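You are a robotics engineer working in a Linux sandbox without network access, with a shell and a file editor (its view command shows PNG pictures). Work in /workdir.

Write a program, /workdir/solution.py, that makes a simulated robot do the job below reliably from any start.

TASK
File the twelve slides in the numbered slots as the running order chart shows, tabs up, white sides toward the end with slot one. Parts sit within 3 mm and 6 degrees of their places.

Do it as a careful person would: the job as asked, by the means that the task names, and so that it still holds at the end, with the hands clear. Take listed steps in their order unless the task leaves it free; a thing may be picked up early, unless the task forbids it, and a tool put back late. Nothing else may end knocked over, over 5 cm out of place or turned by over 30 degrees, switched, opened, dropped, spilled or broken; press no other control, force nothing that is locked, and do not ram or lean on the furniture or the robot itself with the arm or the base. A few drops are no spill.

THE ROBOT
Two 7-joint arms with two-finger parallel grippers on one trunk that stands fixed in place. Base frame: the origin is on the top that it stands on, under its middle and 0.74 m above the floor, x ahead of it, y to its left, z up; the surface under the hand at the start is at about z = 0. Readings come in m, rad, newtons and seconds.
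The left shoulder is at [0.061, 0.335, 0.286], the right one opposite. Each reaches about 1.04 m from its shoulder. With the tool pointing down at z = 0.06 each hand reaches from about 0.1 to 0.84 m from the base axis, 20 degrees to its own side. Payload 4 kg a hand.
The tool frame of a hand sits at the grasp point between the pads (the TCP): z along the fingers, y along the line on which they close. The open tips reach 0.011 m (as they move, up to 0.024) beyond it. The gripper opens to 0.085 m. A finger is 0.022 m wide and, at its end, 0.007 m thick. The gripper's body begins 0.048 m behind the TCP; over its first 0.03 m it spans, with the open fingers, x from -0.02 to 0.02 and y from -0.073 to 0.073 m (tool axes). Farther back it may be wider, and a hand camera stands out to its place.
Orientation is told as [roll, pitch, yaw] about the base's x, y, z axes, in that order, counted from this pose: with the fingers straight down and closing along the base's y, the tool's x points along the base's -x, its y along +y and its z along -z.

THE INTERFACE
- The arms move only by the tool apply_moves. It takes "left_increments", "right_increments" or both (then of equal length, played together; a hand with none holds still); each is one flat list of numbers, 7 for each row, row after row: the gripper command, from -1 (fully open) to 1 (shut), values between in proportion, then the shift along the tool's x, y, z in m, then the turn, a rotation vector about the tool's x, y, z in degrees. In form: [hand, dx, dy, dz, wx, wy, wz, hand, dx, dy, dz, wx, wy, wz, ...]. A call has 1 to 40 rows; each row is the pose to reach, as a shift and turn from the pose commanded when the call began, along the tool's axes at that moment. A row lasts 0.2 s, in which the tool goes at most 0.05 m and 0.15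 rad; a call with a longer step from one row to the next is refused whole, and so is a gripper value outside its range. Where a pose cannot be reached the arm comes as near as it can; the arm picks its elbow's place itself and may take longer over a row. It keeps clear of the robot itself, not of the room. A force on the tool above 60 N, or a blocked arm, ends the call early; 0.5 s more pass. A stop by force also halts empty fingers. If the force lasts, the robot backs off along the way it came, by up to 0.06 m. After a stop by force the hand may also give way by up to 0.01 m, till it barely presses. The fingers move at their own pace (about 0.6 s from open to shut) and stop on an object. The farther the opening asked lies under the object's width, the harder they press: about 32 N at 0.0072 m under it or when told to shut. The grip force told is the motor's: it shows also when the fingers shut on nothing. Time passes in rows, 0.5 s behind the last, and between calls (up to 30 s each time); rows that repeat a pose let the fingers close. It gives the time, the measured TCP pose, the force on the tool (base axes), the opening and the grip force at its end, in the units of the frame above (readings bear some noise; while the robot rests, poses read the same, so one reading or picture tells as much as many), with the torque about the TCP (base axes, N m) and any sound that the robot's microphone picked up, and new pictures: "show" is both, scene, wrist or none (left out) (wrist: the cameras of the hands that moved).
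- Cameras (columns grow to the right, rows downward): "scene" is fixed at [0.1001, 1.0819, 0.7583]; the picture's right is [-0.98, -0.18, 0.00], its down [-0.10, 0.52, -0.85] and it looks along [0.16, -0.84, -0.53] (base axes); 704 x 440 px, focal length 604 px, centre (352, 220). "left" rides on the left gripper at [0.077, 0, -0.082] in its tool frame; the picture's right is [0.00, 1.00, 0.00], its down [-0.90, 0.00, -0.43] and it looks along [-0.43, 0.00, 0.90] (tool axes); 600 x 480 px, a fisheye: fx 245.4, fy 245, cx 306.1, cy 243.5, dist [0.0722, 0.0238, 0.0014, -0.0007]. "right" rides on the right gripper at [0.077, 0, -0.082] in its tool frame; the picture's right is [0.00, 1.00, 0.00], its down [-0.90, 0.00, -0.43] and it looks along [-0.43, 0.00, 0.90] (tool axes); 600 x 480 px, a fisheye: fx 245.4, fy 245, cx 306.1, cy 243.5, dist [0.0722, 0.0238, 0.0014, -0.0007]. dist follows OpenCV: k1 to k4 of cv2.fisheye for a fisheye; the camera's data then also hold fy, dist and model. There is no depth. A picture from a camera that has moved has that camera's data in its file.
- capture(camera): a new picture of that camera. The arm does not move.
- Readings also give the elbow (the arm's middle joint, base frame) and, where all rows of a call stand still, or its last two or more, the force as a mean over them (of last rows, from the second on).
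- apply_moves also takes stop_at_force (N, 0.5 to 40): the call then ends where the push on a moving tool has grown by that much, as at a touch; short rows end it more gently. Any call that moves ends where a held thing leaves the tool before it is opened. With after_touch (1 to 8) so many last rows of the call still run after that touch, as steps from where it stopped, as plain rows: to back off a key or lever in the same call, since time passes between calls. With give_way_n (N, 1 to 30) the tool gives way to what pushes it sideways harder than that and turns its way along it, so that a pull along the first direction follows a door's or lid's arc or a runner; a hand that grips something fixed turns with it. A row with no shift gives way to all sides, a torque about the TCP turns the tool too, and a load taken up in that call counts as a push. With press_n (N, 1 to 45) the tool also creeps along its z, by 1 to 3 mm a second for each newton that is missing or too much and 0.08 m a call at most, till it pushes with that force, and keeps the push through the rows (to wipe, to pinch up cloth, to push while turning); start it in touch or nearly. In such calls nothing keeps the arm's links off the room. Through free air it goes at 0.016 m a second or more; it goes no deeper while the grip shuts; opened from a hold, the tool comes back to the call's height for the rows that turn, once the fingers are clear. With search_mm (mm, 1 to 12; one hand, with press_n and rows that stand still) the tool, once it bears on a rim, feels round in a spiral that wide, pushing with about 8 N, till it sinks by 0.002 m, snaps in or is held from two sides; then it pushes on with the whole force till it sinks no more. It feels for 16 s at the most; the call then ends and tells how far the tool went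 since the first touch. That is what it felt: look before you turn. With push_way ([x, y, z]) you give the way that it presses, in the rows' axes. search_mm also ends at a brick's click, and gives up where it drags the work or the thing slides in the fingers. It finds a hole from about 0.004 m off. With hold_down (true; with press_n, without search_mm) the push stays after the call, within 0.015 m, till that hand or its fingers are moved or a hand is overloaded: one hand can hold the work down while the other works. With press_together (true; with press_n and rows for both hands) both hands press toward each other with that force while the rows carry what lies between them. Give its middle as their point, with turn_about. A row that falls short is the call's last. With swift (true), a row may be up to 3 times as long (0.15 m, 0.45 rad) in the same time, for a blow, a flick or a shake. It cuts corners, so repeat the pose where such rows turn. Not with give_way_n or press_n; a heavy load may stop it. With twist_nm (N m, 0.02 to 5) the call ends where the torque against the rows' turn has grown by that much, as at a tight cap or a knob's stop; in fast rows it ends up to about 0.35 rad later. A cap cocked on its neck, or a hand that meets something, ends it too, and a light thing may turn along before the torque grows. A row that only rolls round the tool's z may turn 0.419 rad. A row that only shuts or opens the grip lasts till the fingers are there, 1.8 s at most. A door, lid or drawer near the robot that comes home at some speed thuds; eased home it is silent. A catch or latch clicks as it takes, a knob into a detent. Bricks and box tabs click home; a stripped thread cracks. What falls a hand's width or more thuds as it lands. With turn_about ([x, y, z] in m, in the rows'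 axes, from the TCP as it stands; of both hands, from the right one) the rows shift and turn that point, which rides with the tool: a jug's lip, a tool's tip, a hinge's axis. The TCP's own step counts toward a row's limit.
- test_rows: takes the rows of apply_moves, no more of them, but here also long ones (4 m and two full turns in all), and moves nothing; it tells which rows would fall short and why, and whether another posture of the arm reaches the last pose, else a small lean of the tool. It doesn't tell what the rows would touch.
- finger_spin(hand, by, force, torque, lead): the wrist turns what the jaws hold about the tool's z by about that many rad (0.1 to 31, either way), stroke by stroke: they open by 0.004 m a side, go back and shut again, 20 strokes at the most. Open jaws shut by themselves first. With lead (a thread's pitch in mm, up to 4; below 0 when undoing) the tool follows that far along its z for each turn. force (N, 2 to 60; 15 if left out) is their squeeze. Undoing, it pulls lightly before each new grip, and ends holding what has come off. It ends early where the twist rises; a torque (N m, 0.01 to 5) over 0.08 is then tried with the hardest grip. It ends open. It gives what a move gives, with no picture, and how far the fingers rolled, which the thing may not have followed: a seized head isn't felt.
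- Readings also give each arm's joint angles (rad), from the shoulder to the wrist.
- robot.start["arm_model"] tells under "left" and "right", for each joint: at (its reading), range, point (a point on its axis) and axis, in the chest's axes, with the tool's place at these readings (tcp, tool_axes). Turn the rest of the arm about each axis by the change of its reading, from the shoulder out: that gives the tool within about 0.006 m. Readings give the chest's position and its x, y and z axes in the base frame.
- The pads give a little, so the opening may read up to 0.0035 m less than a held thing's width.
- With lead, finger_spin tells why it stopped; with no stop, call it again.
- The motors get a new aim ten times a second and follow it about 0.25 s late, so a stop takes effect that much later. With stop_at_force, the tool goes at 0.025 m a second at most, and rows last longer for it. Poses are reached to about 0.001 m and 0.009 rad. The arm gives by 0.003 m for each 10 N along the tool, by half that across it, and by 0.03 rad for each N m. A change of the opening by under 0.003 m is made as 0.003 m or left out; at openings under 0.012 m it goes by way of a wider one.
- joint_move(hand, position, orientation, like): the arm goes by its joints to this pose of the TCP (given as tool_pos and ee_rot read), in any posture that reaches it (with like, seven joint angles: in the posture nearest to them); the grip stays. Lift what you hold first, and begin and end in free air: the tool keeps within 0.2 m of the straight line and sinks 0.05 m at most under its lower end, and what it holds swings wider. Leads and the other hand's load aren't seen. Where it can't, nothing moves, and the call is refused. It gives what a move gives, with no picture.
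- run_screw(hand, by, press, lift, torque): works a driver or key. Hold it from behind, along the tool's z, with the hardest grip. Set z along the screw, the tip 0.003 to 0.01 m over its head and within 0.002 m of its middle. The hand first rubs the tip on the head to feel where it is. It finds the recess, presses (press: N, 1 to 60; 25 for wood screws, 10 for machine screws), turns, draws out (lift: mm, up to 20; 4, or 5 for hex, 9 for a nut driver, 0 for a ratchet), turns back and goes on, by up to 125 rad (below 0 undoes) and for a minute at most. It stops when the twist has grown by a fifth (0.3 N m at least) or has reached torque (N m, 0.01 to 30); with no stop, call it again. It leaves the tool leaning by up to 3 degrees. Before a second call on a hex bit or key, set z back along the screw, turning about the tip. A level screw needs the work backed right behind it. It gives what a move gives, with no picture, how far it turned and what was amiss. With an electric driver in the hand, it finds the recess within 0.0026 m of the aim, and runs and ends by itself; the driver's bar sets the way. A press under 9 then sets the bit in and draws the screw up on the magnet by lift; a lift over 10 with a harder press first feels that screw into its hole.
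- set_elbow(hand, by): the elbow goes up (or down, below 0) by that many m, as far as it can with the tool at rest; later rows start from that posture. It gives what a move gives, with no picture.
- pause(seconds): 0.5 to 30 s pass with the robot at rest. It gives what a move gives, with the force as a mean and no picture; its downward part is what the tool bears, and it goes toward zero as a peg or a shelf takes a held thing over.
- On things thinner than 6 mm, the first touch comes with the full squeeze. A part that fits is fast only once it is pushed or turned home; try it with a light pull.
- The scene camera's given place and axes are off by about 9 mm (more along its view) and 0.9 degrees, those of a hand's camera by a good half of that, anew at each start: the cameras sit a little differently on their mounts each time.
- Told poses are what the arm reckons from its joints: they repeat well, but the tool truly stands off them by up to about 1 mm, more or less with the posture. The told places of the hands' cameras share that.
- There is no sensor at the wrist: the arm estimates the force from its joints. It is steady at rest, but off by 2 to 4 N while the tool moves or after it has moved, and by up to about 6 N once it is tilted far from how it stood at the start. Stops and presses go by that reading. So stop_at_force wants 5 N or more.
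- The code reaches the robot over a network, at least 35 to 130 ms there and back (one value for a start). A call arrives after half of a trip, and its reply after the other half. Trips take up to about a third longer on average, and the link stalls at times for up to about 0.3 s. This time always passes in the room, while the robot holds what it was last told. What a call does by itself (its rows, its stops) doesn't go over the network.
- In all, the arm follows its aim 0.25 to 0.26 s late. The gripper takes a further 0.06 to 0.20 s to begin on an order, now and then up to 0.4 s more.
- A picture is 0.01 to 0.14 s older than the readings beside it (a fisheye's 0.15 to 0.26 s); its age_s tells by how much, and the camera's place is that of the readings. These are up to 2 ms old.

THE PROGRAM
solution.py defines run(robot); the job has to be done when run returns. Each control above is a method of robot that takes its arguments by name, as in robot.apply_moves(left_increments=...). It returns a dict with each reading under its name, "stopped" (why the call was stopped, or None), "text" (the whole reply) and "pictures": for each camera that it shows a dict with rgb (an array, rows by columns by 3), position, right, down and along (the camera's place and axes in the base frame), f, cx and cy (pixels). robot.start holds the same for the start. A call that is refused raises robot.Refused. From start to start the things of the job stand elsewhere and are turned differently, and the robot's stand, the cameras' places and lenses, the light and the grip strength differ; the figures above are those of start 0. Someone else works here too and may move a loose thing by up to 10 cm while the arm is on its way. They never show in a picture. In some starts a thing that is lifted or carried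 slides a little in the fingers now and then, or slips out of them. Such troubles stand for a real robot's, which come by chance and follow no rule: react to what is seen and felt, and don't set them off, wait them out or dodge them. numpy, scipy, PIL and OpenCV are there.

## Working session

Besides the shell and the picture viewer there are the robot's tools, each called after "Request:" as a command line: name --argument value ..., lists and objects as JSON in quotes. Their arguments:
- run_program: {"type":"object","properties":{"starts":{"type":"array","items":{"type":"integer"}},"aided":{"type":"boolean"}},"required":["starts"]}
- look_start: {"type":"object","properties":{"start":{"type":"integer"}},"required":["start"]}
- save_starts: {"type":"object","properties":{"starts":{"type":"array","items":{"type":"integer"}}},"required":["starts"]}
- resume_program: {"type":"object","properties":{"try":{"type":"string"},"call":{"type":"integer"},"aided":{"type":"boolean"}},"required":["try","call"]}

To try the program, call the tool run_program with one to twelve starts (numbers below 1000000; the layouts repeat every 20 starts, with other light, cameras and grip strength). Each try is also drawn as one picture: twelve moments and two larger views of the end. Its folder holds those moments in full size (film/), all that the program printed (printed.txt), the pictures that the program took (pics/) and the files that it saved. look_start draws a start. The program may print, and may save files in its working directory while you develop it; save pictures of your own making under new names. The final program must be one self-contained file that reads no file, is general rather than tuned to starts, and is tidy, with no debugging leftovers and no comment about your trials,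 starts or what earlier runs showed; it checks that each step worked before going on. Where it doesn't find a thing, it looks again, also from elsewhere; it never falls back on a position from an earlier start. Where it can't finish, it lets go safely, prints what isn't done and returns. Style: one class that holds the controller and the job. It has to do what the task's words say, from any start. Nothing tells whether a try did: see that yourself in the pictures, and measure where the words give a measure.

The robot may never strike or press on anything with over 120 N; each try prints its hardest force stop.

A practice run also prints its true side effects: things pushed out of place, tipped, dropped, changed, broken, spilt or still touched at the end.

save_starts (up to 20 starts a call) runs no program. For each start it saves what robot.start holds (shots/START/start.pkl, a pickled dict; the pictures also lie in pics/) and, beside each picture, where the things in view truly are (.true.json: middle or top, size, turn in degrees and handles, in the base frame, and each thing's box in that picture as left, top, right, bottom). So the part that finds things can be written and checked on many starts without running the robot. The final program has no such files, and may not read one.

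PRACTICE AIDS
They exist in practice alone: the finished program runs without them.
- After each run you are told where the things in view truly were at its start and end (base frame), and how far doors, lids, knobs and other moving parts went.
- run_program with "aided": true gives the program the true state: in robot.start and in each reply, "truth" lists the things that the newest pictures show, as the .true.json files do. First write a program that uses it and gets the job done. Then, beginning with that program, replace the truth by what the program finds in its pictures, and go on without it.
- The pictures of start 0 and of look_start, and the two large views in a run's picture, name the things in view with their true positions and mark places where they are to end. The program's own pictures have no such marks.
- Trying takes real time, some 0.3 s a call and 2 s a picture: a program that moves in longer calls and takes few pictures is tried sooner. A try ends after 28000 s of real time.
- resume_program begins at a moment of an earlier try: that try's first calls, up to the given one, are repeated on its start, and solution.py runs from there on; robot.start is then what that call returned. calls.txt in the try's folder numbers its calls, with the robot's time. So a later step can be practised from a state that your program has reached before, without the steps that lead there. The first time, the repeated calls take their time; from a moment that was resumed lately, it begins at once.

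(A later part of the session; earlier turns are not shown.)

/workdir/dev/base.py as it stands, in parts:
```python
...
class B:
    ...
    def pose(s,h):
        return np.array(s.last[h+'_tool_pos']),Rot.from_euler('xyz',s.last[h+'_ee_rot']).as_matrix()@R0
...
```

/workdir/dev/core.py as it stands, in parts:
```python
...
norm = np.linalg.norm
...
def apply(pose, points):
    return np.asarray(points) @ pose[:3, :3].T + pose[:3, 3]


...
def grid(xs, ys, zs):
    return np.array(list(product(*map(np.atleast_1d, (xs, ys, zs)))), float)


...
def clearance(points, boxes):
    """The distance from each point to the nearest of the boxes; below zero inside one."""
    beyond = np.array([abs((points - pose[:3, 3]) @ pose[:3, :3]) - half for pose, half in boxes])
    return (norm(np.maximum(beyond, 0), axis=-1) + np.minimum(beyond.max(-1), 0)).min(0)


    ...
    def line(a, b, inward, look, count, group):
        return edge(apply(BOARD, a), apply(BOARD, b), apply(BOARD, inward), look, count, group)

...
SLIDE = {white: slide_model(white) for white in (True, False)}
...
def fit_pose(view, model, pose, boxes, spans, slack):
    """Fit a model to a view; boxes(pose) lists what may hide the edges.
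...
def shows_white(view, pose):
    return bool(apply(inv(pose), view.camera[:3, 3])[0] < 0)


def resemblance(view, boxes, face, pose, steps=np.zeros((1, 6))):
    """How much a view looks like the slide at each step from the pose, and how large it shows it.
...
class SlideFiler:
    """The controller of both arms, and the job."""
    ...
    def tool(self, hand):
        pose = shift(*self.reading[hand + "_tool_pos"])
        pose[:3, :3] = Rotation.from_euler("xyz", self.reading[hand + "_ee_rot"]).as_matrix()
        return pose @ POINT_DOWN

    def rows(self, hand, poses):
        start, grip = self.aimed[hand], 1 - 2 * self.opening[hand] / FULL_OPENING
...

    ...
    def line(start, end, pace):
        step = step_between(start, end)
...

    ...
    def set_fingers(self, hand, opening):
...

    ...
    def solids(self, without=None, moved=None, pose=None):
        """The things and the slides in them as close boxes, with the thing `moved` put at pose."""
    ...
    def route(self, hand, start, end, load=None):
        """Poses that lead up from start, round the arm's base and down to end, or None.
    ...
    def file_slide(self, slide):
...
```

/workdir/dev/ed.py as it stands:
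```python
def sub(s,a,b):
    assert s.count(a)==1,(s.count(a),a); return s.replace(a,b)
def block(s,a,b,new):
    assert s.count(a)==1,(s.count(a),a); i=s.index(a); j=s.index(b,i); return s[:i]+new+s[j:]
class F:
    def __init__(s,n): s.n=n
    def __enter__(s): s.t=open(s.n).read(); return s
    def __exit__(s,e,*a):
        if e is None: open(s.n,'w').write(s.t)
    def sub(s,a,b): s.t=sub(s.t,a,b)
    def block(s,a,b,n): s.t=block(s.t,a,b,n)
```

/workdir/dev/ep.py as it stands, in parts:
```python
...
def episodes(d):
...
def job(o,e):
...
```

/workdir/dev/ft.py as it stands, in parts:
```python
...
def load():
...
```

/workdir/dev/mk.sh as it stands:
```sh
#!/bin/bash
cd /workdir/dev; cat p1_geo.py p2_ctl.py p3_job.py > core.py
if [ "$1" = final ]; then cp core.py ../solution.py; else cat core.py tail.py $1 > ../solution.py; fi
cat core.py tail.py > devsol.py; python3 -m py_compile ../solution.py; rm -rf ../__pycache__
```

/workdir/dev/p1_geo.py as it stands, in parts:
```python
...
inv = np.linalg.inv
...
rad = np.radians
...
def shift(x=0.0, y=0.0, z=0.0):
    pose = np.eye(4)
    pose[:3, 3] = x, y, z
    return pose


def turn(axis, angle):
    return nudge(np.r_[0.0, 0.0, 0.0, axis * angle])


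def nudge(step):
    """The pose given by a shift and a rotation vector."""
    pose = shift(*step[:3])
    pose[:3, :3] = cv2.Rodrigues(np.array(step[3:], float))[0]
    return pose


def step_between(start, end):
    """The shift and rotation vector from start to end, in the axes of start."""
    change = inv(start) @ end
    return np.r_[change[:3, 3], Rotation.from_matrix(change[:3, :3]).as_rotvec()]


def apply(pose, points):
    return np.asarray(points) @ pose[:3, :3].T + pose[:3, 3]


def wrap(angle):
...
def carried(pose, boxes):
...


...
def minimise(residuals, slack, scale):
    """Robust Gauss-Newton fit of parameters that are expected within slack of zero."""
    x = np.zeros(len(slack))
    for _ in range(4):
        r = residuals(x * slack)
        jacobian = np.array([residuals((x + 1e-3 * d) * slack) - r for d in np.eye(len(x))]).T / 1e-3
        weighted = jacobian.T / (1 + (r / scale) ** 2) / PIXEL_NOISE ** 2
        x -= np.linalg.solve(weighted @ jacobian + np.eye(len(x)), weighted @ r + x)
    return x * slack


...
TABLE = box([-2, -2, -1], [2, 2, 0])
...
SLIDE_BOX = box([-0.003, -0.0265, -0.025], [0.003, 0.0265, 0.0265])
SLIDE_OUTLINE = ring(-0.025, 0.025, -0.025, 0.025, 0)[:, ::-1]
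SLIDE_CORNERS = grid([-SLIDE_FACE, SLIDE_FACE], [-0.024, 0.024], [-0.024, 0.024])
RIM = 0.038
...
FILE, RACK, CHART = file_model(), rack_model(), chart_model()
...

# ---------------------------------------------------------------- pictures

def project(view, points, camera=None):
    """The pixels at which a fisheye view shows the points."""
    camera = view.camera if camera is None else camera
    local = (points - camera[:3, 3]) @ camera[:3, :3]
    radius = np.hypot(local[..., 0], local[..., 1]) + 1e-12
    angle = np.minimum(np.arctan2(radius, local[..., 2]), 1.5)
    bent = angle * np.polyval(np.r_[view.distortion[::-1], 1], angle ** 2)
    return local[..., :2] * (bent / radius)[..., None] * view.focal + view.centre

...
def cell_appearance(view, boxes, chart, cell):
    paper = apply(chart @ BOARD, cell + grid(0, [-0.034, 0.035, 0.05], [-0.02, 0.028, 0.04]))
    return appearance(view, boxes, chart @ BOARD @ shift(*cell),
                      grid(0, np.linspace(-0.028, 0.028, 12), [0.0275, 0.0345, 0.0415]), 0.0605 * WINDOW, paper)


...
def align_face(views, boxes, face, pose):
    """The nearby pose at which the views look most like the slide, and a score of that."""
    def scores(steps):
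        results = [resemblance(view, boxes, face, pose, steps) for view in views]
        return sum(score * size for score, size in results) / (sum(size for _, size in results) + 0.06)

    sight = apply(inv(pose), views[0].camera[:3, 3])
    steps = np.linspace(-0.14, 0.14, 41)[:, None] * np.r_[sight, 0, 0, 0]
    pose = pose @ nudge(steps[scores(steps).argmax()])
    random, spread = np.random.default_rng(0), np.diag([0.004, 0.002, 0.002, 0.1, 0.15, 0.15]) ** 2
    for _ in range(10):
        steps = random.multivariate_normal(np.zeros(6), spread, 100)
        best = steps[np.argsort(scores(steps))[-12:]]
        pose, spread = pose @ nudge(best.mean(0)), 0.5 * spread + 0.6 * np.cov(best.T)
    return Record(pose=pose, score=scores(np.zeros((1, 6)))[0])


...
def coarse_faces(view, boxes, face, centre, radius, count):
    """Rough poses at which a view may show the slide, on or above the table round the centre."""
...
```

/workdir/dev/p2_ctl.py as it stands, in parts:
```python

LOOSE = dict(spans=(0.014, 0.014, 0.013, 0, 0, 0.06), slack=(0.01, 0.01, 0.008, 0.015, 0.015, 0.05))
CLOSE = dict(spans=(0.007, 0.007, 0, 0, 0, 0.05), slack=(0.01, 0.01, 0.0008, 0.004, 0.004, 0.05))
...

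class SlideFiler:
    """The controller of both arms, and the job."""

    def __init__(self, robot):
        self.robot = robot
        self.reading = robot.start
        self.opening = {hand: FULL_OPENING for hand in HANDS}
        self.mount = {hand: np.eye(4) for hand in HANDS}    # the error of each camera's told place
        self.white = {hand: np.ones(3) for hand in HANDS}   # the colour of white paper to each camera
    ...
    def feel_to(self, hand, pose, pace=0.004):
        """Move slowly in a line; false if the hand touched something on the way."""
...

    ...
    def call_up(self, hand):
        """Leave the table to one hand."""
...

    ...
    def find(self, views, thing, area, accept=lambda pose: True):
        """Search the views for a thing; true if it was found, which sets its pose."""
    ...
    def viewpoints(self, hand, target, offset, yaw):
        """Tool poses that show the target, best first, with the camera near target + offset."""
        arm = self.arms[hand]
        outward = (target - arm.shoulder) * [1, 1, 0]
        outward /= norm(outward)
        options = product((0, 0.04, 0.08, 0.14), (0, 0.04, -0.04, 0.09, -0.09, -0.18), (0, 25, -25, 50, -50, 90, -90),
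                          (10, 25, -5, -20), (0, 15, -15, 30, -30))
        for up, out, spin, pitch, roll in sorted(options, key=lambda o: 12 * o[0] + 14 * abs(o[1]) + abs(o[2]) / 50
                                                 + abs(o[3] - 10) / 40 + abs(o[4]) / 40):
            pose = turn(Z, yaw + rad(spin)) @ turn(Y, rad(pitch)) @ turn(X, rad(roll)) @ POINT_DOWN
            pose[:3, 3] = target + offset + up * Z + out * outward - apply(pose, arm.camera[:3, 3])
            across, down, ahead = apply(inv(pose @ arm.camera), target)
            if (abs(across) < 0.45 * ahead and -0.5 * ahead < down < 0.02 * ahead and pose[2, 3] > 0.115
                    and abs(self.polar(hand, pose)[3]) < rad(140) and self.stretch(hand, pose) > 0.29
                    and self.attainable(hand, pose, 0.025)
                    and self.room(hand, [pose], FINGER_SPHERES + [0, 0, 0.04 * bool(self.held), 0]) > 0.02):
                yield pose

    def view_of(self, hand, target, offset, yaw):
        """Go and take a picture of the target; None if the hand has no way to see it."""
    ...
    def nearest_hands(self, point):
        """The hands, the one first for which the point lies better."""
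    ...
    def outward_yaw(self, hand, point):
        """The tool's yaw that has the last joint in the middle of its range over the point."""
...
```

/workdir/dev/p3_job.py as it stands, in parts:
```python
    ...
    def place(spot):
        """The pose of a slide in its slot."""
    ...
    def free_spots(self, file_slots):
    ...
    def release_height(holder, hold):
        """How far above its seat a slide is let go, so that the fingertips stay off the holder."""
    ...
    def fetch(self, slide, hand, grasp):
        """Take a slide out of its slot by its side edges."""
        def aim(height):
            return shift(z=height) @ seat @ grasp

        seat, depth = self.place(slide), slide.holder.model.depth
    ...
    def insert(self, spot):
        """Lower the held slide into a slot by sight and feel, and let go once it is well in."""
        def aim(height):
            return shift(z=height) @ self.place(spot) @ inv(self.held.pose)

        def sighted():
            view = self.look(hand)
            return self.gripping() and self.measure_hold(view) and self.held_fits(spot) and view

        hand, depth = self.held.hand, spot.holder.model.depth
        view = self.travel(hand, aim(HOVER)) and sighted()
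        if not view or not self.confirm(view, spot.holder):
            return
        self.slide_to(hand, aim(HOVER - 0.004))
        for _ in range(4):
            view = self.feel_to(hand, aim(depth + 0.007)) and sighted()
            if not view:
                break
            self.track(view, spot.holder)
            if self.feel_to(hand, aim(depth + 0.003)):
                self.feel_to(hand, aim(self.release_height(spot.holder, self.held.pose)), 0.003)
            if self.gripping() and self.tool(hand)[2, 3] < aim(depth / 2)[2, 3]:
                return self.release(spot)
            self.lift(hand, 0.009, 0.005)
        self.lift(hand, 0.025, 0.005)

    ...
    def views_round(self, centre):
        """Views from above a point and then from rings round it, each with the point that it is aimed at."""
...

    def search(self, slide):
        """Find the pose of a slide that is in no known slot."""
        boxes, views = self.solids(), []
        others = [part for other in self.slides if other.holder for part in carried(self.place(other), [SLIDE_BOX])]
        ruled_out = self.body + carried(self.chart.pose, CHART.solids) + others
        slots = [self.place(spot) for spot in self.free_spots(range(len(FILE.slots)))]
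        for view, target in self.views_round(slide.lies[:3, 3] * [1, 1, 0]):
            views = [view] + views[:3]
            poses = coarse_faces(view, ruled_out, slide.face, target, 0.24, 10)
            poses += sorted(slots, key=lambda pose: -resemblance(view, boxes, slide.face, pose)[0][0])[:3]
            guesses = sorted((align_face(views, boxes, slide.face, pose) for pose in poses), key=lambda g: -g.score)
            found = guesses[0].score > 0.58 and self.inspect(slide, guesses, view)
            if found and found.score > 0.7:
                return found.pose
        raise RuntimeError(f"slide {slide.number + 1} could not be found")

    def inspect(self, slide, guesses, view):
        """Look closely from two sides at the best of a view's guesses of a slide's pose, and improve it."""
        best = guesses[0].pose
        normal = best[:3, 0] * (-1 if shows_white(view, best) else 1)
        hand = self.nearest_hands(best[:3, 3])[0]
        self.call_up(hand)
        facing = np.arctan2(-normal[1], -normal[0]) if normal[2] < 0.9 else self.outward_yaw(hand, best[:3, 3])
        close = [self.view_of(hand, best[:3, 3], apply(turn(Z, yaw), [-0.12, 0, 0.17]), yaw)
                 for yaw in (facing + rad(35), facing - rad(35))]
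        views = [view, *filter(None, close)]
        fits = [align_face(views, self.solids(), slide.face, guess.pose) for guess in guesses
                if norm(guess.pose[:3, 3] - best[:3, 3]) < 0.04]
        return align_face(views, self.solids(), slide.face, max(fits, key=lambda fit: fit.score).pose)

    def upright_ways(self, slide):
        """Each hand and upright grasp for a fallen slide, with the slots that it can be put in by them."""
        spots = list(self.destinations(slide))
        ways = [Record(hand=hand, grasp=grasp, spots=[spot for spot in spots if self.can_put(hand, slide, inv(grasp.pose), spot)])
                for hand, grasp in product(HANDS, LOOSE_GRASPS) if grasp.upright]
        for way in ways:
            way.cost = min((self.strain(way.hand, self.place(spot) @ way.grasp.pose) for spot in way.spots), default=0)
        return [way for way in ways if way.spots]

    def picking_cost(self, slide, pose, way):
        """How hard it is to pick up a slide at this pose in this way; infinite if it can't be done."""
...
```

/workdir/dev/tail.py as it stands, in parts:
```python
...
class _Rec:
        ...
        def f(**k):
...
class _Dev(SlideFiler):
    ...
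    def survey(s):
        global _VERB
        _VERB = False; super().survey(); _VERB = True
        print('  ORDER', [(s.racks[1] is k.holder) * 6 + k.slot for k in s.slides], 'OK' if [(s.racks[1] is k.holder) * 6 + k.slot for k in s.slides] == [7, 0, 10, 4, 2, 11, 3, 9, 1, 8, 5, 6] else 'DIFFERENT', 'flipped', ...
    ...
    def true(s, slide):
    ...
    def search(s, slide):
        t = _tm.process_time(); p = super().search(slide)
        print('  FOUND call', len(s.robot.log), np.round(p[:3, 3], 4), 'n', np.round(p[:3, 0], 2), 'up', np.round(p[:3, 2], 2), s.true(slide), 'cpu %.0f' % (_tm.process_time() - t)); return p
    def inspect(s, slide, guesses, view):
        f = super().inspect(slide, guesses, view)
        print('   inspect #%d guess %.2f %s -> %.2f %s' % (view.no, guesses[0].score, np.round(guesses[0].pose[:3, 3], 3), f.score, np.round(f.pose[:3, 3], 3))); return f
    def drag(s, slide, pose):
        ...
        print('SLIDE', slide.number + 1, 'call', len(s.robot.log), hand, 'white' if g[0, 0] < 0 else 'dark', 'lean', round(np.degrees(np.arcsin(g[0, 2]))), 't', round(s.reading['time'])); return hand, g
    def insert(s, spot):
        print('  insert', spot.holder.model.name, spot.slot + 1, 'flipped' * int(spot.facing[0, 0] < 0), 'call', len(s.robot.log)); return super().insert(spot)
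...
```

```bash
cd /workdir/dev && python3 - <<'E'
import pickle,numpy as np
for d,ns in (('016_start45',(108,153,182,272,299,324)),('016_start50',(71,211,285,312)),('016_start49',(156,))):
    L=pickle.load(open(f'/workdir/runs/{d}/log.pkl','rb'))
    for n in ns:
        print(d,n)
        for i in range(n-1,n+2):
            m,k,o=L[i]
            if m!='apply_moves': continue
            h='left' if 'left_increments' in k else 'right'; r=np.array(k[h+'_increments']).reshape(-1,7)
            print('    ',i,len(r),'last',(r[-1,1:4]*1000).round(1),'pos',o[h+'_tool_pos'],'F',o[h+'_force'],'gap',o[h+'_finger_gap'],(o['stopped'] or '')[:18])
E
```

```text
016_start45 108
     108 6 last [ 0.2 -0.7 25.2] pos [0.2137, 0.2967, 0.1006] F [1.6, 1.0, 0.6] gap 0.0634 stopped in row 6 (
     109 4 last [ -0.1  -0.1 -40. ] pos [0.2144, 0.2968, 0.1405] F [1.9, 0.9, 0.9] gap 0.0634 
016_start45 153
     152 2 last [-0.1  0.1  4.3] pos [0.3527, 0.0661, 0.0986] F [1.5, 0.3, 5.0] gap 0.0499 
     153 12 last [-0.1  0.  33.3] pos [0.3529, 0.0666, 0.0935] F [0.3, -0.6, 1.8] gap 0.0499 stopped in row 5 (
     154 3 last [ 0.1  0.  -9. ] pos [0.3527, 0.0664, 0.1022] F [0.6, 0.5, -0.2] gap 0.0499 
016_start45 182
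     181 2 last [-0.   0.4  4.7] pos [0.3485, 0.0735, 0.0922] F [1.0, -0.4, 2.0] gap 0.0499 
     182 11 last [-0.2  0.1 31. ] pos [0.3482, 0.0737, 0.0639] F [-0.5, -0.5, 2.3] gap 0.0499 stopped in row 11 
     183 3 last [0. 0. 0.] pos [0.3482, 0.0736, 0.0638] F [-0.4, -0.6, 1.9] gap 0.0602 
016_start45 272
     271 2 last [-0.1 -0.   4.4] pos [0.3314, 0.106, 0.0932] F [0.0, 0.0, 1.1] gap 0.0499 
     272 11 last [ 0.1  0.2 31.9] pos [0.3314, 0.1058, 0.0875] F [2.3, 0.6, 1.3] gap 0.0499 stopped in row 4 (
     273 3 last [-0. -0. -9.] pos [0.3316, 0.1062, 0.0968] F [0.7, -1.2, 0.4] gap 0.0499 
016_start45 299
     298 1 last [ 0.6 -0.3  3.8] pos [0.3247, 0.1179, 0.1005] F [0.7, 0.2, 2.1] gap 0.0499 
     299 12 last [ 5.6 -0.3 33. ] pos [0.3248, 0.1183, 0.0944] F [0.2, -0.5, 2.5] gap 0.0499 stopped in row 4 (
     300 3 last [-1.5  0.  -8.9] pos [0.3245, 0.1179, 0.1033] F [1.1, 1.1, -1.6] gap 0.0499 
016_start45 324
     323 2 last [ 0.7 -0.   4.1] pos [0.2188, 0.2952, 0.1175] F [1.7, -1.9, 0.1] gap 0.0499 
     324 10 last [12.2  0.1 37.2] pos [0.2191, 0.2949, 0.0807] F [0.1, -1.9, -1.1] gap 0.04 stopped in row 10 
     325 6 last [ -8.    0.  -23.7] pos [0.2189, 0.2945, 0.1062] F [0.4, -2.3, -2.1] gap 0.04 
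016_start50 71
     70 1 last [-1.2  0.   3.5] pos [0.1523, -0.0076, 0.0958] F [1.9, 0.7, -0.6] gap 0.0502 
     71 11 last [-5.6 -0.5 31.5] pos [0.1521, -0.0079, 0.0888] F [1.1, 2.0, -0.3] gap 0.0502 stopped in row 4 (
     72 3 last [ 1.5  0.2 -8.9] pos [0.152, -0.0077, 0.0983] F [1.8, 0.6, -0.7] gap 0.0502 
016_start50 211
     210 2 last [0.  0.9 4.8] pos [0.2005, 0.0083, 0.0915] F [2.6, 0.1, -0.9] gap 0.0502 
     211 11 last [ 0.4 -0.2 31.1] pos [0.2002, 0.009, 0.0871] F [2.5, 0.1, -0.7] gap 0.0502 stopped in row 4 (
     212 3 last [-0.1  0.  -9. ] pos [0.2008, 0.0083, 0.0964] F [2.8, 0.4, 0.4] gap 0.0502 
016_start50 285
     284 2 last [0.2 0.2 4.8] pos [0.2273, 0.018, 0.0922] F [1.0, -0.5, 0.0] gap 0.0502 
     285 11 last [ 0.1  0.  32. ] pos [0.2273, 0.0178, 0.0891] F [1.8, 0.3, -1.9] gap 0.0502 stopped in row 4 (
     286 3 last [-0.  0. -9.] pos [0.2278, 0.0175, 0.0973] F [1.8, 0.8, -1.8] gap 0.0502 
016_start50 312
     311 2 last [-0.4 -0.1  4.3] pos [0.2351, 0.0213, 0.0931] F [2.8, 0.6, 0.4] gap 0.0502 
     312 11 last [-0.1 -0.2 31.5] pos [0.235, 0.0211, 0.0872] F [2.5, 1.2, -0.3] gap 0.0502 stopped in row 4 (
     313 3 last [ 0.  0. -9.] pos [0.2347, 0.0215, 0.0966] F [3.0, 1.6, -1.2] gap 0.0502 
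016_start49 156
     155 2 last [ 1.6 -0.2  4. ] pos [0.2294, -0.2505, 0.0959] F [1.6, -0.9, -1.2] gap 0.0501 
     156 11 last [10.9 -0.2 30.7] pos [0.2289, -0.2507, 0.0663] F [3.4, 0.0, 0.4] gap 0.0501 stopped in row 11 
     157 3 last [ 0.  0. -0.] pos [0.2289, -0.2507, 0.0662] F [2.6, 0.2, -1.5] gap 0.0596 
```

```bash
cd /workdir/dev && grep -A13 -E "^SLIDE (7|10|11) " ../runs/016_start50/printed.txt | cut -c1-110 | grep -v "^--"; grep -A16 -E "^SLIDE (7|8) " ../runs/016_start45/printed.txt | cut -c1-110 | tail -18; grep CAL ../runs/016_start50/printed.txt
```

```text
SLIDE 7 call 195 left dark lean 0 t 302
   fit #196 rack pin 1.00 sh 1.00 n 106 d [-1.3  0.2  0.3] [0.1 0.1 0.1]
   seat #196 0.89 lean 0
   hold #203 ok 1 sh 0.88 best 0.87 d [-0.2 -0.4  0.3] [ 0.1  0.6 -0.2]
  insert file 7  call 205
   hold #206 ok 1 sh 0.85 best 0.91 d [ 0.1  0.3 -0.1] [ 0.2 -0.3 -0.2]
   fit #206 file pin 1.00 sh 1.00 n 107 d [-0.6 -0.4  0.5] [-0.2  0.   0. ]
   hold #209 ok 1 sh 0.93 best 0.90 d [0.3 0.1 0.2] [-0.1 -0.5  0.2]
   fit #209 file pin 1.00 sh 1.00 n 102 d [ 0.1 -0.9 -0.6] [-0.2 -0.   0. ]
   [211] stop: stopped in row 4 (left hand): the force on the tool changed by as much as was asked; the comman
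   hold #214 ok 1 sh 0.85 best 0.89 d [ 0.1  0.2 -0.4] [-0.1 -0.2 -0.1]
   fit #214 file pin 0.99 sh 0.99 n 102 d [0.1 0.8 0. ] [-0.2 -0.  -0. ]
   fit #220 file pin 1.00 sh 1.00 n 115 d [ 0.2 -0.   0.3] [-0.  -0.   0.1]
   seat #220 0.80 lean 0
SLIDE 10 call 268 left white lean 0 t 404
   fit #270 rack pin 1.00 sh 1.00 n 138 d [-0.3  2.3  0.7] [-0.1 -0.2  0.3]
   seat #270 0.79 lean 0
   hold #277 ok 1 sh 0.83 best 0.88 d [-0.2  0.8 -0.3] [-0.1 -0.1  0.2]
  insert file 10  call 279
   hold #280 ok 1 sh 0.96 best 0.88 d [-0.  -0.2  0.2] [0.1 0.3 0.1]
   fit #280 file pin 1.00 sh 1.00 n 73 d [-1.2  2.4  0.7] [-0.   0.   0.2]
   hold #283 ok 1 sh 0.95 best 0.79 d [ 0.  0. -0.] [-0.1 -0.3 -0. ]
   fit #283 file pin 1.00 sh 1.00 n 108 d [-0.2  0.2 -0.8] [-0.2  0.1  0. ]
   [285] stop: stopped in row 4 (left hand): the force on the tool changed by as much as was asked; the comman
   hold #288 ok 1 sh 0.97 best 0.80 d [-0.4 -0.2  0.4] [-0.2  0.2 -0.1]
   fit #288 file pin 1.00 sh 1.00 n 109 d [-0.1 -0.3  0.6] [-0.2  0.2 -0. ]
   fit #294 file pin 1.00 sh 1.00 n 127 d [ 0.2  0.3 -0.2] [-0.2  0.   0.1]
   seat #294 0.83 lean 0
SLIDE 11 call 296 left dark lean 0 t 442
   fit #297 rack pin 1.00 sh 1.00 n 113 d [-2.6  0.3  1.1] [-0.   0.   0.2]
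   seat #297 0.84 lean 0
   hold #304 ok 1 sh 0.91 best 0.75 d [-0.3 -0.2 -0.1] [ 0.4  0.5 -0.1]
  insert file 11  call 306
   hold #307 ok 1 sh 0.90 best 0.86 d [-0.2  0.  -0.5] [-0.2 -0.1  0.1]
   fit #307 file pin 1.00 sh 1.00 n 79 d [-0.6 -0.4  0.3] [-0.1  0.   0. ]
   hold #310 ok 1 sh 0.90 best 0.85 d [0.2 0.2 0.4] [ 0.1 -0.2 -0. ]
   fit #310 file pin 1.00 sh 1.00 n 71 d [-0.2  0.2  0.1] [-0.1  0.2  0. ]
   [312] stop: stopped in row 4 (left hand): the force on the tool changed by as much as was asked; the comman
   hold #315 ok 1 sh 0.88 best 0.85 d [ 0.2  0.1 -0.2] [-0.1 -0.   0.1]
   fit #315 file pin 1.00 sh 1.00 n 72 d [0. 0. 0.] [-0.1  0.2  0. ]
   fit #321 file pin 1.00 sh 1.00 n 96 d [0.7 0.1 0. ] [-0.  0. -0.]
   seat #321 0.71 lean 0
   seat #281 0.85 lean 0
SLIDE 8 call 283 right dark lean -10 t 495
   fit #284 rack pin 1.00 sh 1.00 n 94 d [0.1 0.2 0.1] [-0.   0.2  0. ]
   seat #284 0.86 lean 0
   hold #291 ok 1 sh 0.86 best 0.88 d [-0.1  0.  -0.3] [0.1 0.5 0.1]
  insert file 8  call 293
   hold #294 ok 1 sh 0.88 best 0.91 d [-0.1 -0.7 -6.2] [ 0.3 -0.6  0. ]
   fit #294 file pin 1.00 sh 1.00 n 71 d [ 0.8 -0.2  0.7] [-0.  -0.1 -0.1]
   hold #297 ok 1 sh 0.88 best 0.90 d [-0.1  0.  -0.3] [ 0.3  0.4 -0.2]
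   fit #297 file pin 0.94 sh 0.95 n 84 d [ 0.  -0.1 -0.3] [-0.1 -0.   0. ]
   [299] stop: stopped in row 4 (right hand): the force on the tool changed by as much as was asked; the comma
   hold #302 ok 1 sh 0.79 best 0.91 d [ 0.2 -0.   0. ] [-0.3 -0.2  0.3]
   fit #302 file pin 0.93 sh 0.94 n 84 d [-0.  -0.  -0.5] [-0.1  0.   0. ]
   fit #308 file pin 1.00 sh 1.00 n 104 d [0.4 0.1 0.3] [ 0.  -0.1 -0.1]
   seat #308 0.82 lean 0
SLIDE 9 call 311 left dark lean -19 t 537
   fit #312 rack pin 1.00 sh 1.00 n 106 d [-0.2 -1.3 -0.3] [ 0.   0.1 -0.2]
   seat #312 0.91 lean 0
  CAL left True 5 [-1.2  4.5  4.8] [-0.32  0.01 -0.19] [0.2995 0.2796] -112.2
  CAL right True 5 [-1.9 -0.9  1.9] [-0.56  0.17  0.03] [ 0.3091 -0.3103] -55.8
```

```bash
cd /workdir/dev && cat > ft2.py <<'E'
from ft import *
CORE=N.grid(0,np.linspace(-.013,.013,4),np.linspace(-.013,.013,4))
def per(j,vs,c):
    boxes=j.solids(); p=c['pose']; f=j.slides[c['k']].face; R=[]
    for v in vs:
        r,size=N.resemblance(v,boxes,f,p); white=N.shows_white(v,p)
        a=N.fit_pose(v,N.SLIDE[white],p,lambda _:boxes,spans=(.001,.001,.001,0,0,0),slack=(.001,.001,.001,.02,.02,.02))
        b=N.fit_pose(v,N.SLIDE[white],p,lambda _:boxes,spans=(.001,.001,.001,0,0,0),slack=(.0005,.0005,.0005,.005,.005,.005))
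        R.append([r[0],size,N.norm(v.camera[:3,3]-p[:3,3]),a.share,b.share,a.pinned])
    return dict(per=np.array(R),core=N.clearance(N.apply(p,CORE),boxes+[N.TABLE]).min())
R=[]
for j,vs,c in load():
    if c['score']>.45 or c['near']: c.update(per(j,vs,c)); R.append(c)
pickle.dump(R,open('cache/ft2.pkl','wb'))
E
python3 ft2.py; cat > ft3.py <<'E'
import pickle,numpy as np
R=pickle.load(open('cache/ft2.pkl','rb'))
def ev(c,col=3,pw=2,w0=.1):
    P=c['per']; w=P[:,1]*(.2/P[:,2])**pw
    return (P[:,0]+P[:,col])@w/(w.sum()+w0)+200*min(c['core']+.001,0)
T=[c for c in R if c['true']]; F=[c for c in R if not c['near']]
for col in (3,4,5):
  for pw,w0 in ((0,.06),(2,.06),(2,.12)):
    print(col,pw,w0,np.sort([ev(c,col,pw,w0) for c in T])[1:8].round(2),np.sort([ev(c,col,pw,w0) for c in F])[::-1][:8].round(2))
def show(c): print('%s e%d k%-2d v%-2d ev %.2f core %5.1f err %3.0f'%(c['run'][1:].replace('_start','/'),c['ep'],c['k'],c['views'][0],ev(c),c['core']*1e3,c['err']*1e3),c['pose'][:3,3].round(3),c['per'][:,[0,3,1]].round(1).tolist())
[show(c) for c in sorted(F,key=lambda c:-ev(c))[:6]]; print(); [show(c) for c in sorted(T,key=ev)[:5]]; print()
[show(c) for c in sorted([c for c in R if c['near'] and not c['true']],key=lambda c:-ev(c))[:8]]
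E
python3 ft3.py
```

```text
3 0 0.06 [1.11 1.4  1.57 1.59 1.61 1.66 1.68] [1.5  1.43 1.31 1.28 1.24 1.22 1.19 1.18]
3 2 0.06 [1.1  1.36 1.54 1.56 1.58 1.63 1.66] [1.44 1.38 1.25 1.21 1.2  1.17 1.15 1.09]
3 2 0.12 [1.04 1.21 1.49 1.49 1.51 1.58 1.59] [1.36 1.31 1.14 1.13 1.05 1.05 1.04 1.02]
4 0 0.06 [1.09 1.26 1.43 1.43 1.5  1.54 1.62] [1.29 1.28 1.28 1.25 1.16 1.13 1.13 1.12]
4 2 0.06 [1.08 1.22 1.41 1.41 1.49 1.49 1.6 ] [1.23 1.22 1.21 1.2  1.11 1.1  1.05 1.04]
4 2 0.12 [1.03 1.08 1.36 1.36 1.4  1.44 1.54] [1.15 1.14 1.11 1.04 1.02 1.   1.   0.99]
5 0 0.06 [1.06 1.35 1.52 1.53 1.57 1.6  1.62] [1.4  1.36 1.23 1.23 1.14 1.07 1.06 1.06]
5 2 0.06 [1.05 1.31 1.49 1.51 1.52 1.59 1.59] [1.34 1.3  1.19 1.18 1.1  1.02 1.   0.97]
5 2 0.12 [0.99 1.17 1.42 1.45 1.48 1.54 1.54] [1.27 1.23 1.06 1.04 1.01 0.97 0.94 0.88]
15/1 e2 k9  v7  ev 1.39 core  -0.6 err 110 [0.284 0.304 0.034] [[0.6, 1.0, 0.7], [0.7, 0.9, 0.6], [0.7, 0.8, 0.6]]
15/1 e2 k6  v7  ev 1.33 core   0.2 err 110 [0.284 0.303 0.035] [[0.5, 1.0, 0.7], [0.6, 0.9, 0.6], [0.6, 0.9, 0.6]]
15/1 e2 k5  v7  ev 1.16 core  -0.9 err 132 [0.38  0.261 0.056] [[0.0, 0.0, 0.0], [0.7, 0.7, 0.4], [0.7, 0.7, 0.4]]
15/5 e5 k1  v24 ev 1.16 core  -1.0 err  73 [0.293 0.175 0.023] [[0.7, 0.7, 0.5], [0.8, 0.4, 0.4], [0.7, 0.6, 0.5]]
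15/2 e0 k9  v4  ev 1.09 core   9.2 err 186 [ 0.373 -0.051  0.043] [[0.5, 0.4, 0.1], [0.0, 0.0, 0.0], [0.8, 0.8, 0.5]]
15/5 e5 k3  v12 ev 1.08 core  -1.2 err 303 [ 0.55  -0.095  0.035] [[0.8, 0.5, 0.3], [0.7, 0.5, 0.2], [0.9, 0.4, 0.2]]

14/1 e3 k2  v0  ev -1.21 core -11.8 err   3 [ 0.426 -0.121  0.   ] [[0.9, 0.9, 0.8], [0.0, 0.3, 0.8], [0.3, 0.3, 0.8]]
15/5 e5 k3  v27 ev 1.06 core   3.3 err   1 [0.328 0.112 0.023] [[0.8, 0.4, 0.3], [0.8, 0.3, 0.6], [0.8, 0.4, 0.4]]
15/5 e5 k3  v8  ev 1.26 core   7.4 err   1 [0.329 0.11  0.023] [[0.9, 0.7, 0.5], [0.8, 0.6, 0.2], [0.2, 0.8, 0.0]]
15/5 e5 k3  v24 ev 1.51 core   8.5 err   1 [0.328 0.111 0.024] [[0.9, 0.9, 0.7], [0.8, 0.8, 0.7], [0.8, 0.5, 0.4]]
16/45 e0 k1  v4  ev 1.52 core   1.5 err   2 [0.206 0.297 0.03 ] [[0.8, 0.9, 0.4], [0.8, 0.8, 0.4], [0.8, 0.9, 0.4]]

16/45 e0 k1  v4  ev 0.98 core   5.2 err   7 [0.207 0.305 0.033] [[0.6, 0.5, 0.6], [0.6, 0.4, 0.7], [0.6, 0.4, 0.7]]
16/45 e0 k1  v4  ev 0.93 core   4.4 err  10 [0.204 0.288 0.031] [[0.6, 0.3, 0.7], [0.6, 0.4, 0.2], [0.7, 0.4, 0.6]]
16/45 e0 k1  v4  ev 0.90 core   7.9 err   6 [0.212 0.3   0.034] [[0.6, 0.4, 0.5], [0.5, 0.4, 0.2], [0.6, 0.4, 0.5]]
16/41 e0 k0  v0  ev 0.78 core   0.1 err  11 [ 0.273 -0.19   0.03 ] [[0.5, 0.3, 0.2], [0.7, 0.4, 0.3], [0.3, 0.5, 0.1]]
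16/41 e0 k0  v0  ev 0.77 core   0.2 err  12 [ 0.273 -0.189  0.029] [[0.6, 0.5, 0.2], [0.5, 0.5, 0.3], [0.2, 0.4, 0.1]]
16/41 e0 k0  v0  ev 0.74 core   7.8 err   8 [ 0.277 -0.207  0.036] [[0.5, 0.3, 0.5], [0.4, 0.5, 0.2], [0.5, 0.3, 0.2]]
15/5 e5 k3  v20 ev 0.73 core   6.0 err   6 [0.33  0.112 0.028] [[0.7, 0.3, 0.6], [0.7, 0.4, 0.4], [0.2, 0.3, 0.9]]
15/1 e2 k1  v7  ev 0.73 core   1.3 err  30 [0.291 0.216 0.02 ] [[0.0, 0.0, 0.0], [0.5, 0.3, 0.7], [0.5, 0.3, 0.6]]
```

```bash
cd /workdir/dev && cp p1_geo.py p2_ctl.py p3_job.py old/ && python3 - <<'E'
from ed import F
with F('p1_geo.py') as f:
    f.sub('''grid(0, np.linspace(-0.028, 0.028, 12), [0.0275, 0.0345, 0.0415])''','''grid(0, np.linspace(-0.028, 0.028, 12), [0.0277, 0.0415])''')
    f.sub('''"""The nearby pose at which the views look most like the slide, and a score of that."""
    def scores(steps):
        results = [resemblance(view, boxes, face, pose, steps) for view in views]
        return sum(score * size for score, size in results) / (sum(size for _, size in results) + 0.06)
''','''"""The nearby pose at which the views look most like the slide."""
    def scores(steps):
        results = [resemblance(view, boxes, face, pose, steps) for view in views]
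        return sum(score * size for score, size in results)
''')
    f.sub('''    return Record(pose=pose, score=scores(np.zeros((1, 6)))[0])
''','''    return pose


def evidence(views, boxes, face, pose):
    """How surely the slide is at the pose, up to 2: its resemblance plus the share of its edges that show.

    A pose that runs into something else counts against it.
    """
    total, weight = 0.0, 0.08
    for view in views:
        scores, size = resemblance(view, boxes, face, pose)
        size *= (0.2 / norm(view.camera[:3, 3] - pose[:3, 3])) ** 2
        if size > 0:
            fit = fit_pose(view, SLIDE[shows_white(view, pose)], pose, lambda _: boxes, **AT_REST)
            total, weight = total + size * (scores[0] + fit.share), weight + size
    return total / weight + 200 * min(clearance(apply(pose, SLIDE_CORE), boxes + [TABLE]).min() + 0.001, 0)


def ranked_guesses(views, boxes, face, poses):
    """The poses, as they are and as aligned to the views, each with its evidence; best first."""
    poses = poses + [align_face(views, boxes, face, pose) for pose in poses]
    guesses = [Record(pose=pose, evidence=evidence(views, boxes, face, pose)) for pose in poses]
    return sorted(guesses, key=lambda guess: -guess.evidence)
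''')
    f.sub('''SLIDE_CORNERS =''','''SLIDE_CORE = grid(0, np.linspace(-0.013, 0.013, 4), np.linspace(-0.013, 0.013, 4))
SLIDE_CORNERS =''')
    f.sub('''# ---------------------------------------------------------------- pictures
''','''# ---------------------------------------------------------------- pictures

# How far a fit searches (spans) and how far it is expected to stray (slack), in shift and turn.
LOOSE = dict(spans=(0.014, 0.014, 0.013, 0, 0, 0.06), slack=(0.01, 0.01, 0.008, 0.015, 0.015, 0.05))
CLOSE = dict(spans=(0.007, 0.007, 0, 0, 0, 0.05), slack=(0.01, 0.01, 0.0008, 0.004, 0.004, 0.05))
STILL = dict(spans=(0.0015, 0.0015, 0, 0, 0, 0.01), slack=(0.001, 0.001, 0.0008, 0.004, 0.004, 0.01))
IN_HAND = dict(spans=(0.001, 0, 0.002, 0, 0, 0), slack=(0.001, 0.0007, 0.003, 0.01, 0.015, 0.015))
AT_REST = dict(spans=(0.001, 0.001, 0.001, 0, 0, 0), slack=(0.001, 0.001, 0.001, 0.02, 0.02, 0.02))

''')
with F('p2_ctl.py') as f:
    f.block('LOOSE = dict','class SlideFiler','# ---------------------------------------------------------------- the robot and the job\n\n')
    f.sub('(10, 25, -5, -20),','(10, 25, -5, -20, -35),')
with F('p3_job.py') as f:
    f.block('    def search(self, slide):','    def upright_ways','''    def search(self, slide):
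        """Find the pose of a slide that is in no known slot; a doubtful find stands only if no better one turns up."""
        def fresh(guess):
            return sum(norm(guess.pose[:3, 3] - place) < 0.015 for place in inspected) < 2

        boxes, views, finds, inspected = self.solids(), [], [], []
        others = [part for other in self.slides if other.holder for part in carried(self.place(other), [SLIDE_BOX])]
        ruled_out = self.body + carried(self.chart.pose, CHART.solids) + others
        slots = [self.place(spot) for spot in self.free_spots(range(len(FILE.slots)))]
        for view, target in self.views_round(slide.lies[:3, 3] * [1, 1, 0]):
            views = [view] + views[:3]
            poses = coarse_faces(view, ruled_out, slide.face, target, 0.24, 10)
            poses += sorted(slots, key=lambda pose: -evidence([view], boxes, slide.face, pose))[:2]
            guesses = list(filter(fresh, ranked_guesses(views, boxes, slide.face, poses)))
            if guesses and guesses[0].evidence > 0.95:
                inspected.append(guesses[0].pose[:3, 3])
                finds.append(self.inspect(slide, guesses, view))
                if finds[-1].evidence > 1.45:
                    return finds[-1].pose
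        finds = [find for find in finds if find.evidence > 1.15]
        if not finds:
            raise RuntimeError(f"slide {slide.number + 1} could not be found")
        return max(finds, key=lambda find: find.evidence - norm(find.pose[:2, 3] - slide.lies[:2, 3])).pose

    def inspect(self, slide, guesses, view):
        """Look closely from three sides at the best of a view's guesses of a slide's pose, and improve it."""
        centre = guesses[0].pose[:3, 3]
        normal = guesses[0].pose[:3, 0] * (-1 if shows_white(view, guesses[0].pose) else 1)
        hand = self.nearest_hands(centre)[0]
        self.call_up(hand)
        facing = np.arctan2(-normal[1], -normal[0]) if normal[2] < 0.9 else self.outward_yaw(hand, centre)
        squarely = np.clip(np.degrees(np.arcsin(normal[2])), 35, 75)
        views = [view]
        for spin, slope in rad([(35, 55), (0, squarely), (-35, 55)]):
            offset = apply(turn(Z, facing + spin) @ turn(Y, slope), -0.2 * X)
            views += filter(None, [self.view_of(hand, centre, offset, facing + spin)])
        guesses = [guess for guess in guesses if norm(guess.pose[:3, 3] - centre) < 0.04]
        for count in (12, 3):
            guesses = ranked_guesses(views, self.solids(), slide.face, [guess.pose for guess in guesses[:count]])
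        return guesses[0]

''')
    f.sub('''        def aim(height):
            return shift(z=height) @ self.place(spot) @ inv(self.held.pose)
''','''        def aim(height, aside=(0, 0)):
            return self.place(spot) @ shift(*aside, height) @ inv(self.held.pose)
''')
    f.sub('''        for _ in range(4):
            view = self.feel_to(hand, aim(depth + 0.007)) and sighted()''','''        for aside in 0.0008 * np.array([(0, 0), (0, 0), (1, 0), (-1, 0), (0, 1), (0, -1)]):
            view = self.feel_to(hand, aim(depth + 0.007)) and sighted()''')
    f.sub('''            if self.feel_to(hand, aim(depth + 0.003)):
                self.feel_to(hand, aim(self.release_height(spot.holder, self.held.pose)), 0.003)''','''            if self.feel_to(hand, aim(depth + 0.003, aside)):
                self.feel_to(hand, aim(self.release_height(spot.holder, self.held.pose), aside), 0.003)''')
with F('tail.py') as f:
    f.sub('''guesses[0].score, np.round(guesses[0].pose[:3, 3], 3), f.score,''','''guesses[0].evidence, np.round(guesses[0].pose[:3, 3], 3), f.evidence,''')
    f.sub('''        t = _tm.process_time(); p = super().search(slide)''','''        global _VERB
        t = _tm.process_time(); _VERB = False; p = super().search(slide); _VERB = True''')
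E
./mk.sh; cat > f2.py <<'E'
# offline: the guesses that each recorded view of an episode gives
from ep import *
import time
d,ei=sys.argv[1],int(sys.argv[2]); o=episodes(d); e=o['E'][ei]; j,V=job(o,e); x=j.slides[e['k']]; T=np.array(e['true']['centre'])
boxes=j.solids(); others=[p for y in j.slides if y.holder for p in N.carried(j.place(y),[N.SLIDE_BOX])]; ruled=j.body+N.carried(j.chart.pose,N.CHART.solids)+others
slots=[j.place(s) for s in j.free_spots(range(16))]; views=[]
for v in V[:int(sys.argv[3])]:
    t=time.time(); views=[v]+views[:3]; P=N.coarse_faces(v,ruled,x.face,T*[1,1,0],.24,10); P+=sorted(slots,key=lambda p:-N.evidence([v],boxes,x.face,p))[:2]
    G=N.ranked_guesses(views,boxes,x.face,P); print(v.no,'%.0fs'%(time.time()-t),['%.2f/%.0f'%(g.evidence,1e3*N.norm(g.pose[:3,3]-T)) for g in G[:6]],flush=True)
E
export OMP_NUM_THREADS=1 OPENBLAS_NUM_THREADS=1; python3 f2.py 016_start41 0 8 > /tmp/a & python3 f2.py 015_start5 5 12; wait; echo; cat /tmp/a
```

```text
285 5s ['0.96/30', '0.91/31', '0.91/56', '0.88/31', '0.83/48', '0.83/48']
288 6s ['1.56/1', '1.47/1', '0.67/191', '0.62/249', '0.59/84', '0.53/88']
291 9s ['1.53/1', '0.92/2', '0.83/69', '0.73/69', '0.71/62', '0.67/28']
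294 11s ['1.55/1', '1.20/2', '1.04/2', '0.71/10', '0.69/192', '0.65/193']
297 9s ['0.66/221', '0.65/51', '0.65/46', '0.64/222', '0.64/51', '0.62/40']
300 10s ['0.95/43', '0.73/40', '0.65/40', '0.63/20', '0.62/223', '0.57/40']
304 12s ['1.23/1', '1.23/1', '0.96/44', '0.82/6', '0.81/40', '0.81/63']
307 13s ['0.71/3', '0.63/72', '0.54/260', '0.52/254', '0.51/72', '0.43/69']
310 13s ['1.12/0', '0.80/2', '0.73/198', '0.72/3', '0.67/196', '0.66/76']
313 12s ['0.60/165', '0.59/241', '0.58/50', '0.55/35', '0.52/65', '0.51/25']
316 11s ['0.78/58', '0.74/7', '0.73/9', '0.68/21', '0.67/55', '0.61/48']
320 8s ['0.82/72', '0.71/224', '0.67/69', '0.63/176', '0.57/10', '0.46/284']

63 5s ['0.72/12', '0.70/9', '0.65/35', '0.63/69', '0.61/22', '0.56/31']
66 6s ['1.45/1', '1.13/26', '1.09/24', '1.06/89', '1.03/2', '1.01/2']
69 7s ['1.27/1', '0.93/2', '0.92/2', '0.44/8', '0.43/63', '0.36/55']
72 11s ['1.31/3', '1.29/7', '1.05/2', '1.00/2', '0.86/14', '0.80/12']
75 8s ['1.38/2', '1.07/2', '1.05/2', '0.85/6', '0.52/87', '0.49/218']
78 7s ['1.01/2', '0.76/2', '0.44/219', '0.42/224', '0.40/220', '0.37/188']
81 14s ['1.11/33', '1.02/21', '1.01/2', '0.96/2', '0.87/13', '0.87/13']
84 14s ['1.04/7', '0.85/2', '0.78/2', '0.78/5', '0.73/153', '0.72/153']
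```

```bash
cd /workdir/dev && cat > x_drop.py <<'E'

_SEED = 2
_tr = SlideFiler.travel; _st = Record(rng=None, todo=None)
def _travel(s, hand, pose):
    if _st.rng is None:
        _st.rng = np.random.default_rng([_SEED, int(np.asarray(s.robot.start['pictures']['scene']['rgb']).sum())])
        _st.todo = set(_st.rng.choice(12, 5, replace=False).tolist())
    if s.held and s.held.slide.number in _st.todo:
        _st.todo.remove(s.held.slide.number)
        path = s.route(hand, s.tool(hand), pose, s.held.pose)
        path = (s.line(s.aimed[hand], path[0], 0.048) + path[1:] + [pose])[:39]; total = len(path); n = int(_st.rng.integers(1, total))
        path = path[:n + 3]; rows = s.rows(hand, path); v = rows[hand + '_increments']
        for i in range(n - 1, len(path)): v[7 * i] = -0.5
        print('  FORCED DROP row', n, 'of', total, 'call', len(s.robot.log)); s.reading = s.robot.apply_moves(**rows); s.aimed[hand] = s.tool(hand); s.set_fingers(hand, 0.065); s.set_fingers(hand, 0.04)
        return False
    return _tr(s, hand, pose)
SlideFiler.travel = _travel
E
python3 - <<'E'
from ed import F
with F('tail.py') as f:
    f.sub('''    def insert(s, spot):''','''    def file_slide(s, slide):
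        try: super().file_slide(slide)
        except RuntimeError as e:
            print('  FAIL', slide.number + 1, e, 'call', len(s.robot.log), s.true(slide)); raise
    def insert(s, spot):''')
E
./mk.sh x_drop.py
cat > ok.py <<'E'
# judge aided runs by the last truth of each slide: ok.py PREFIX
import sys,glob,pickle,numpy as np
ORDER='lightning rainbow sunset moon lighthouse mountain oak sailboat dunes barn bridge sunflower'.split()
for d in sorted(glob.glob(f'/workdir/runs/{sys.argv[1]}*')):
    L=pickle.load(open(d+'/log.pkl','rb')); T={}
    for n,k,o in L:
        for t in (o or {}).get('truth') or []: T[t['name']]=t
    f=T['slide file']; a=np.radians(f['yaw']); u=np.array([np.cos(a),np.sin(a)]); w=np.array([-u[1],u[0]]); bad=[]
    for k,n in enumerate(ORDER):
        t=T[n+' slide']; p=np.array(t['centre'][:2])-f['centre'][:2]; e=np.r_[p@u-(k-7.5)*.009,p@w-.0103,t['centre'][2]-.031]
        if abs(e).max()>.0025 or abs((t['yaw']-f['yaw']+270)%360-180)>4 or t['tilt']>5: bad.append((k+1,(e*1000).round().tolist(),t['tilt']))
    print(d.split('/')[-1],'OK' if not bad else bad[:4])
E
python3 ok.py 016
```

```text
016_start28 OK
016_start41 [(1, [-136.0, -241.0, 0.0], 3), (2, [70.0, 140.0, 0.0], 0), (3, [-95.0, -264.0, 24.0], 0), (4, [112.0, 225.0, 24.0], 0)]
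016_start42 OK
016_start43 OK
016_start44 OK
016_start45 OK
016_start46 OK
016_start47 OK
016_start49 OK
016_start50 OK
```

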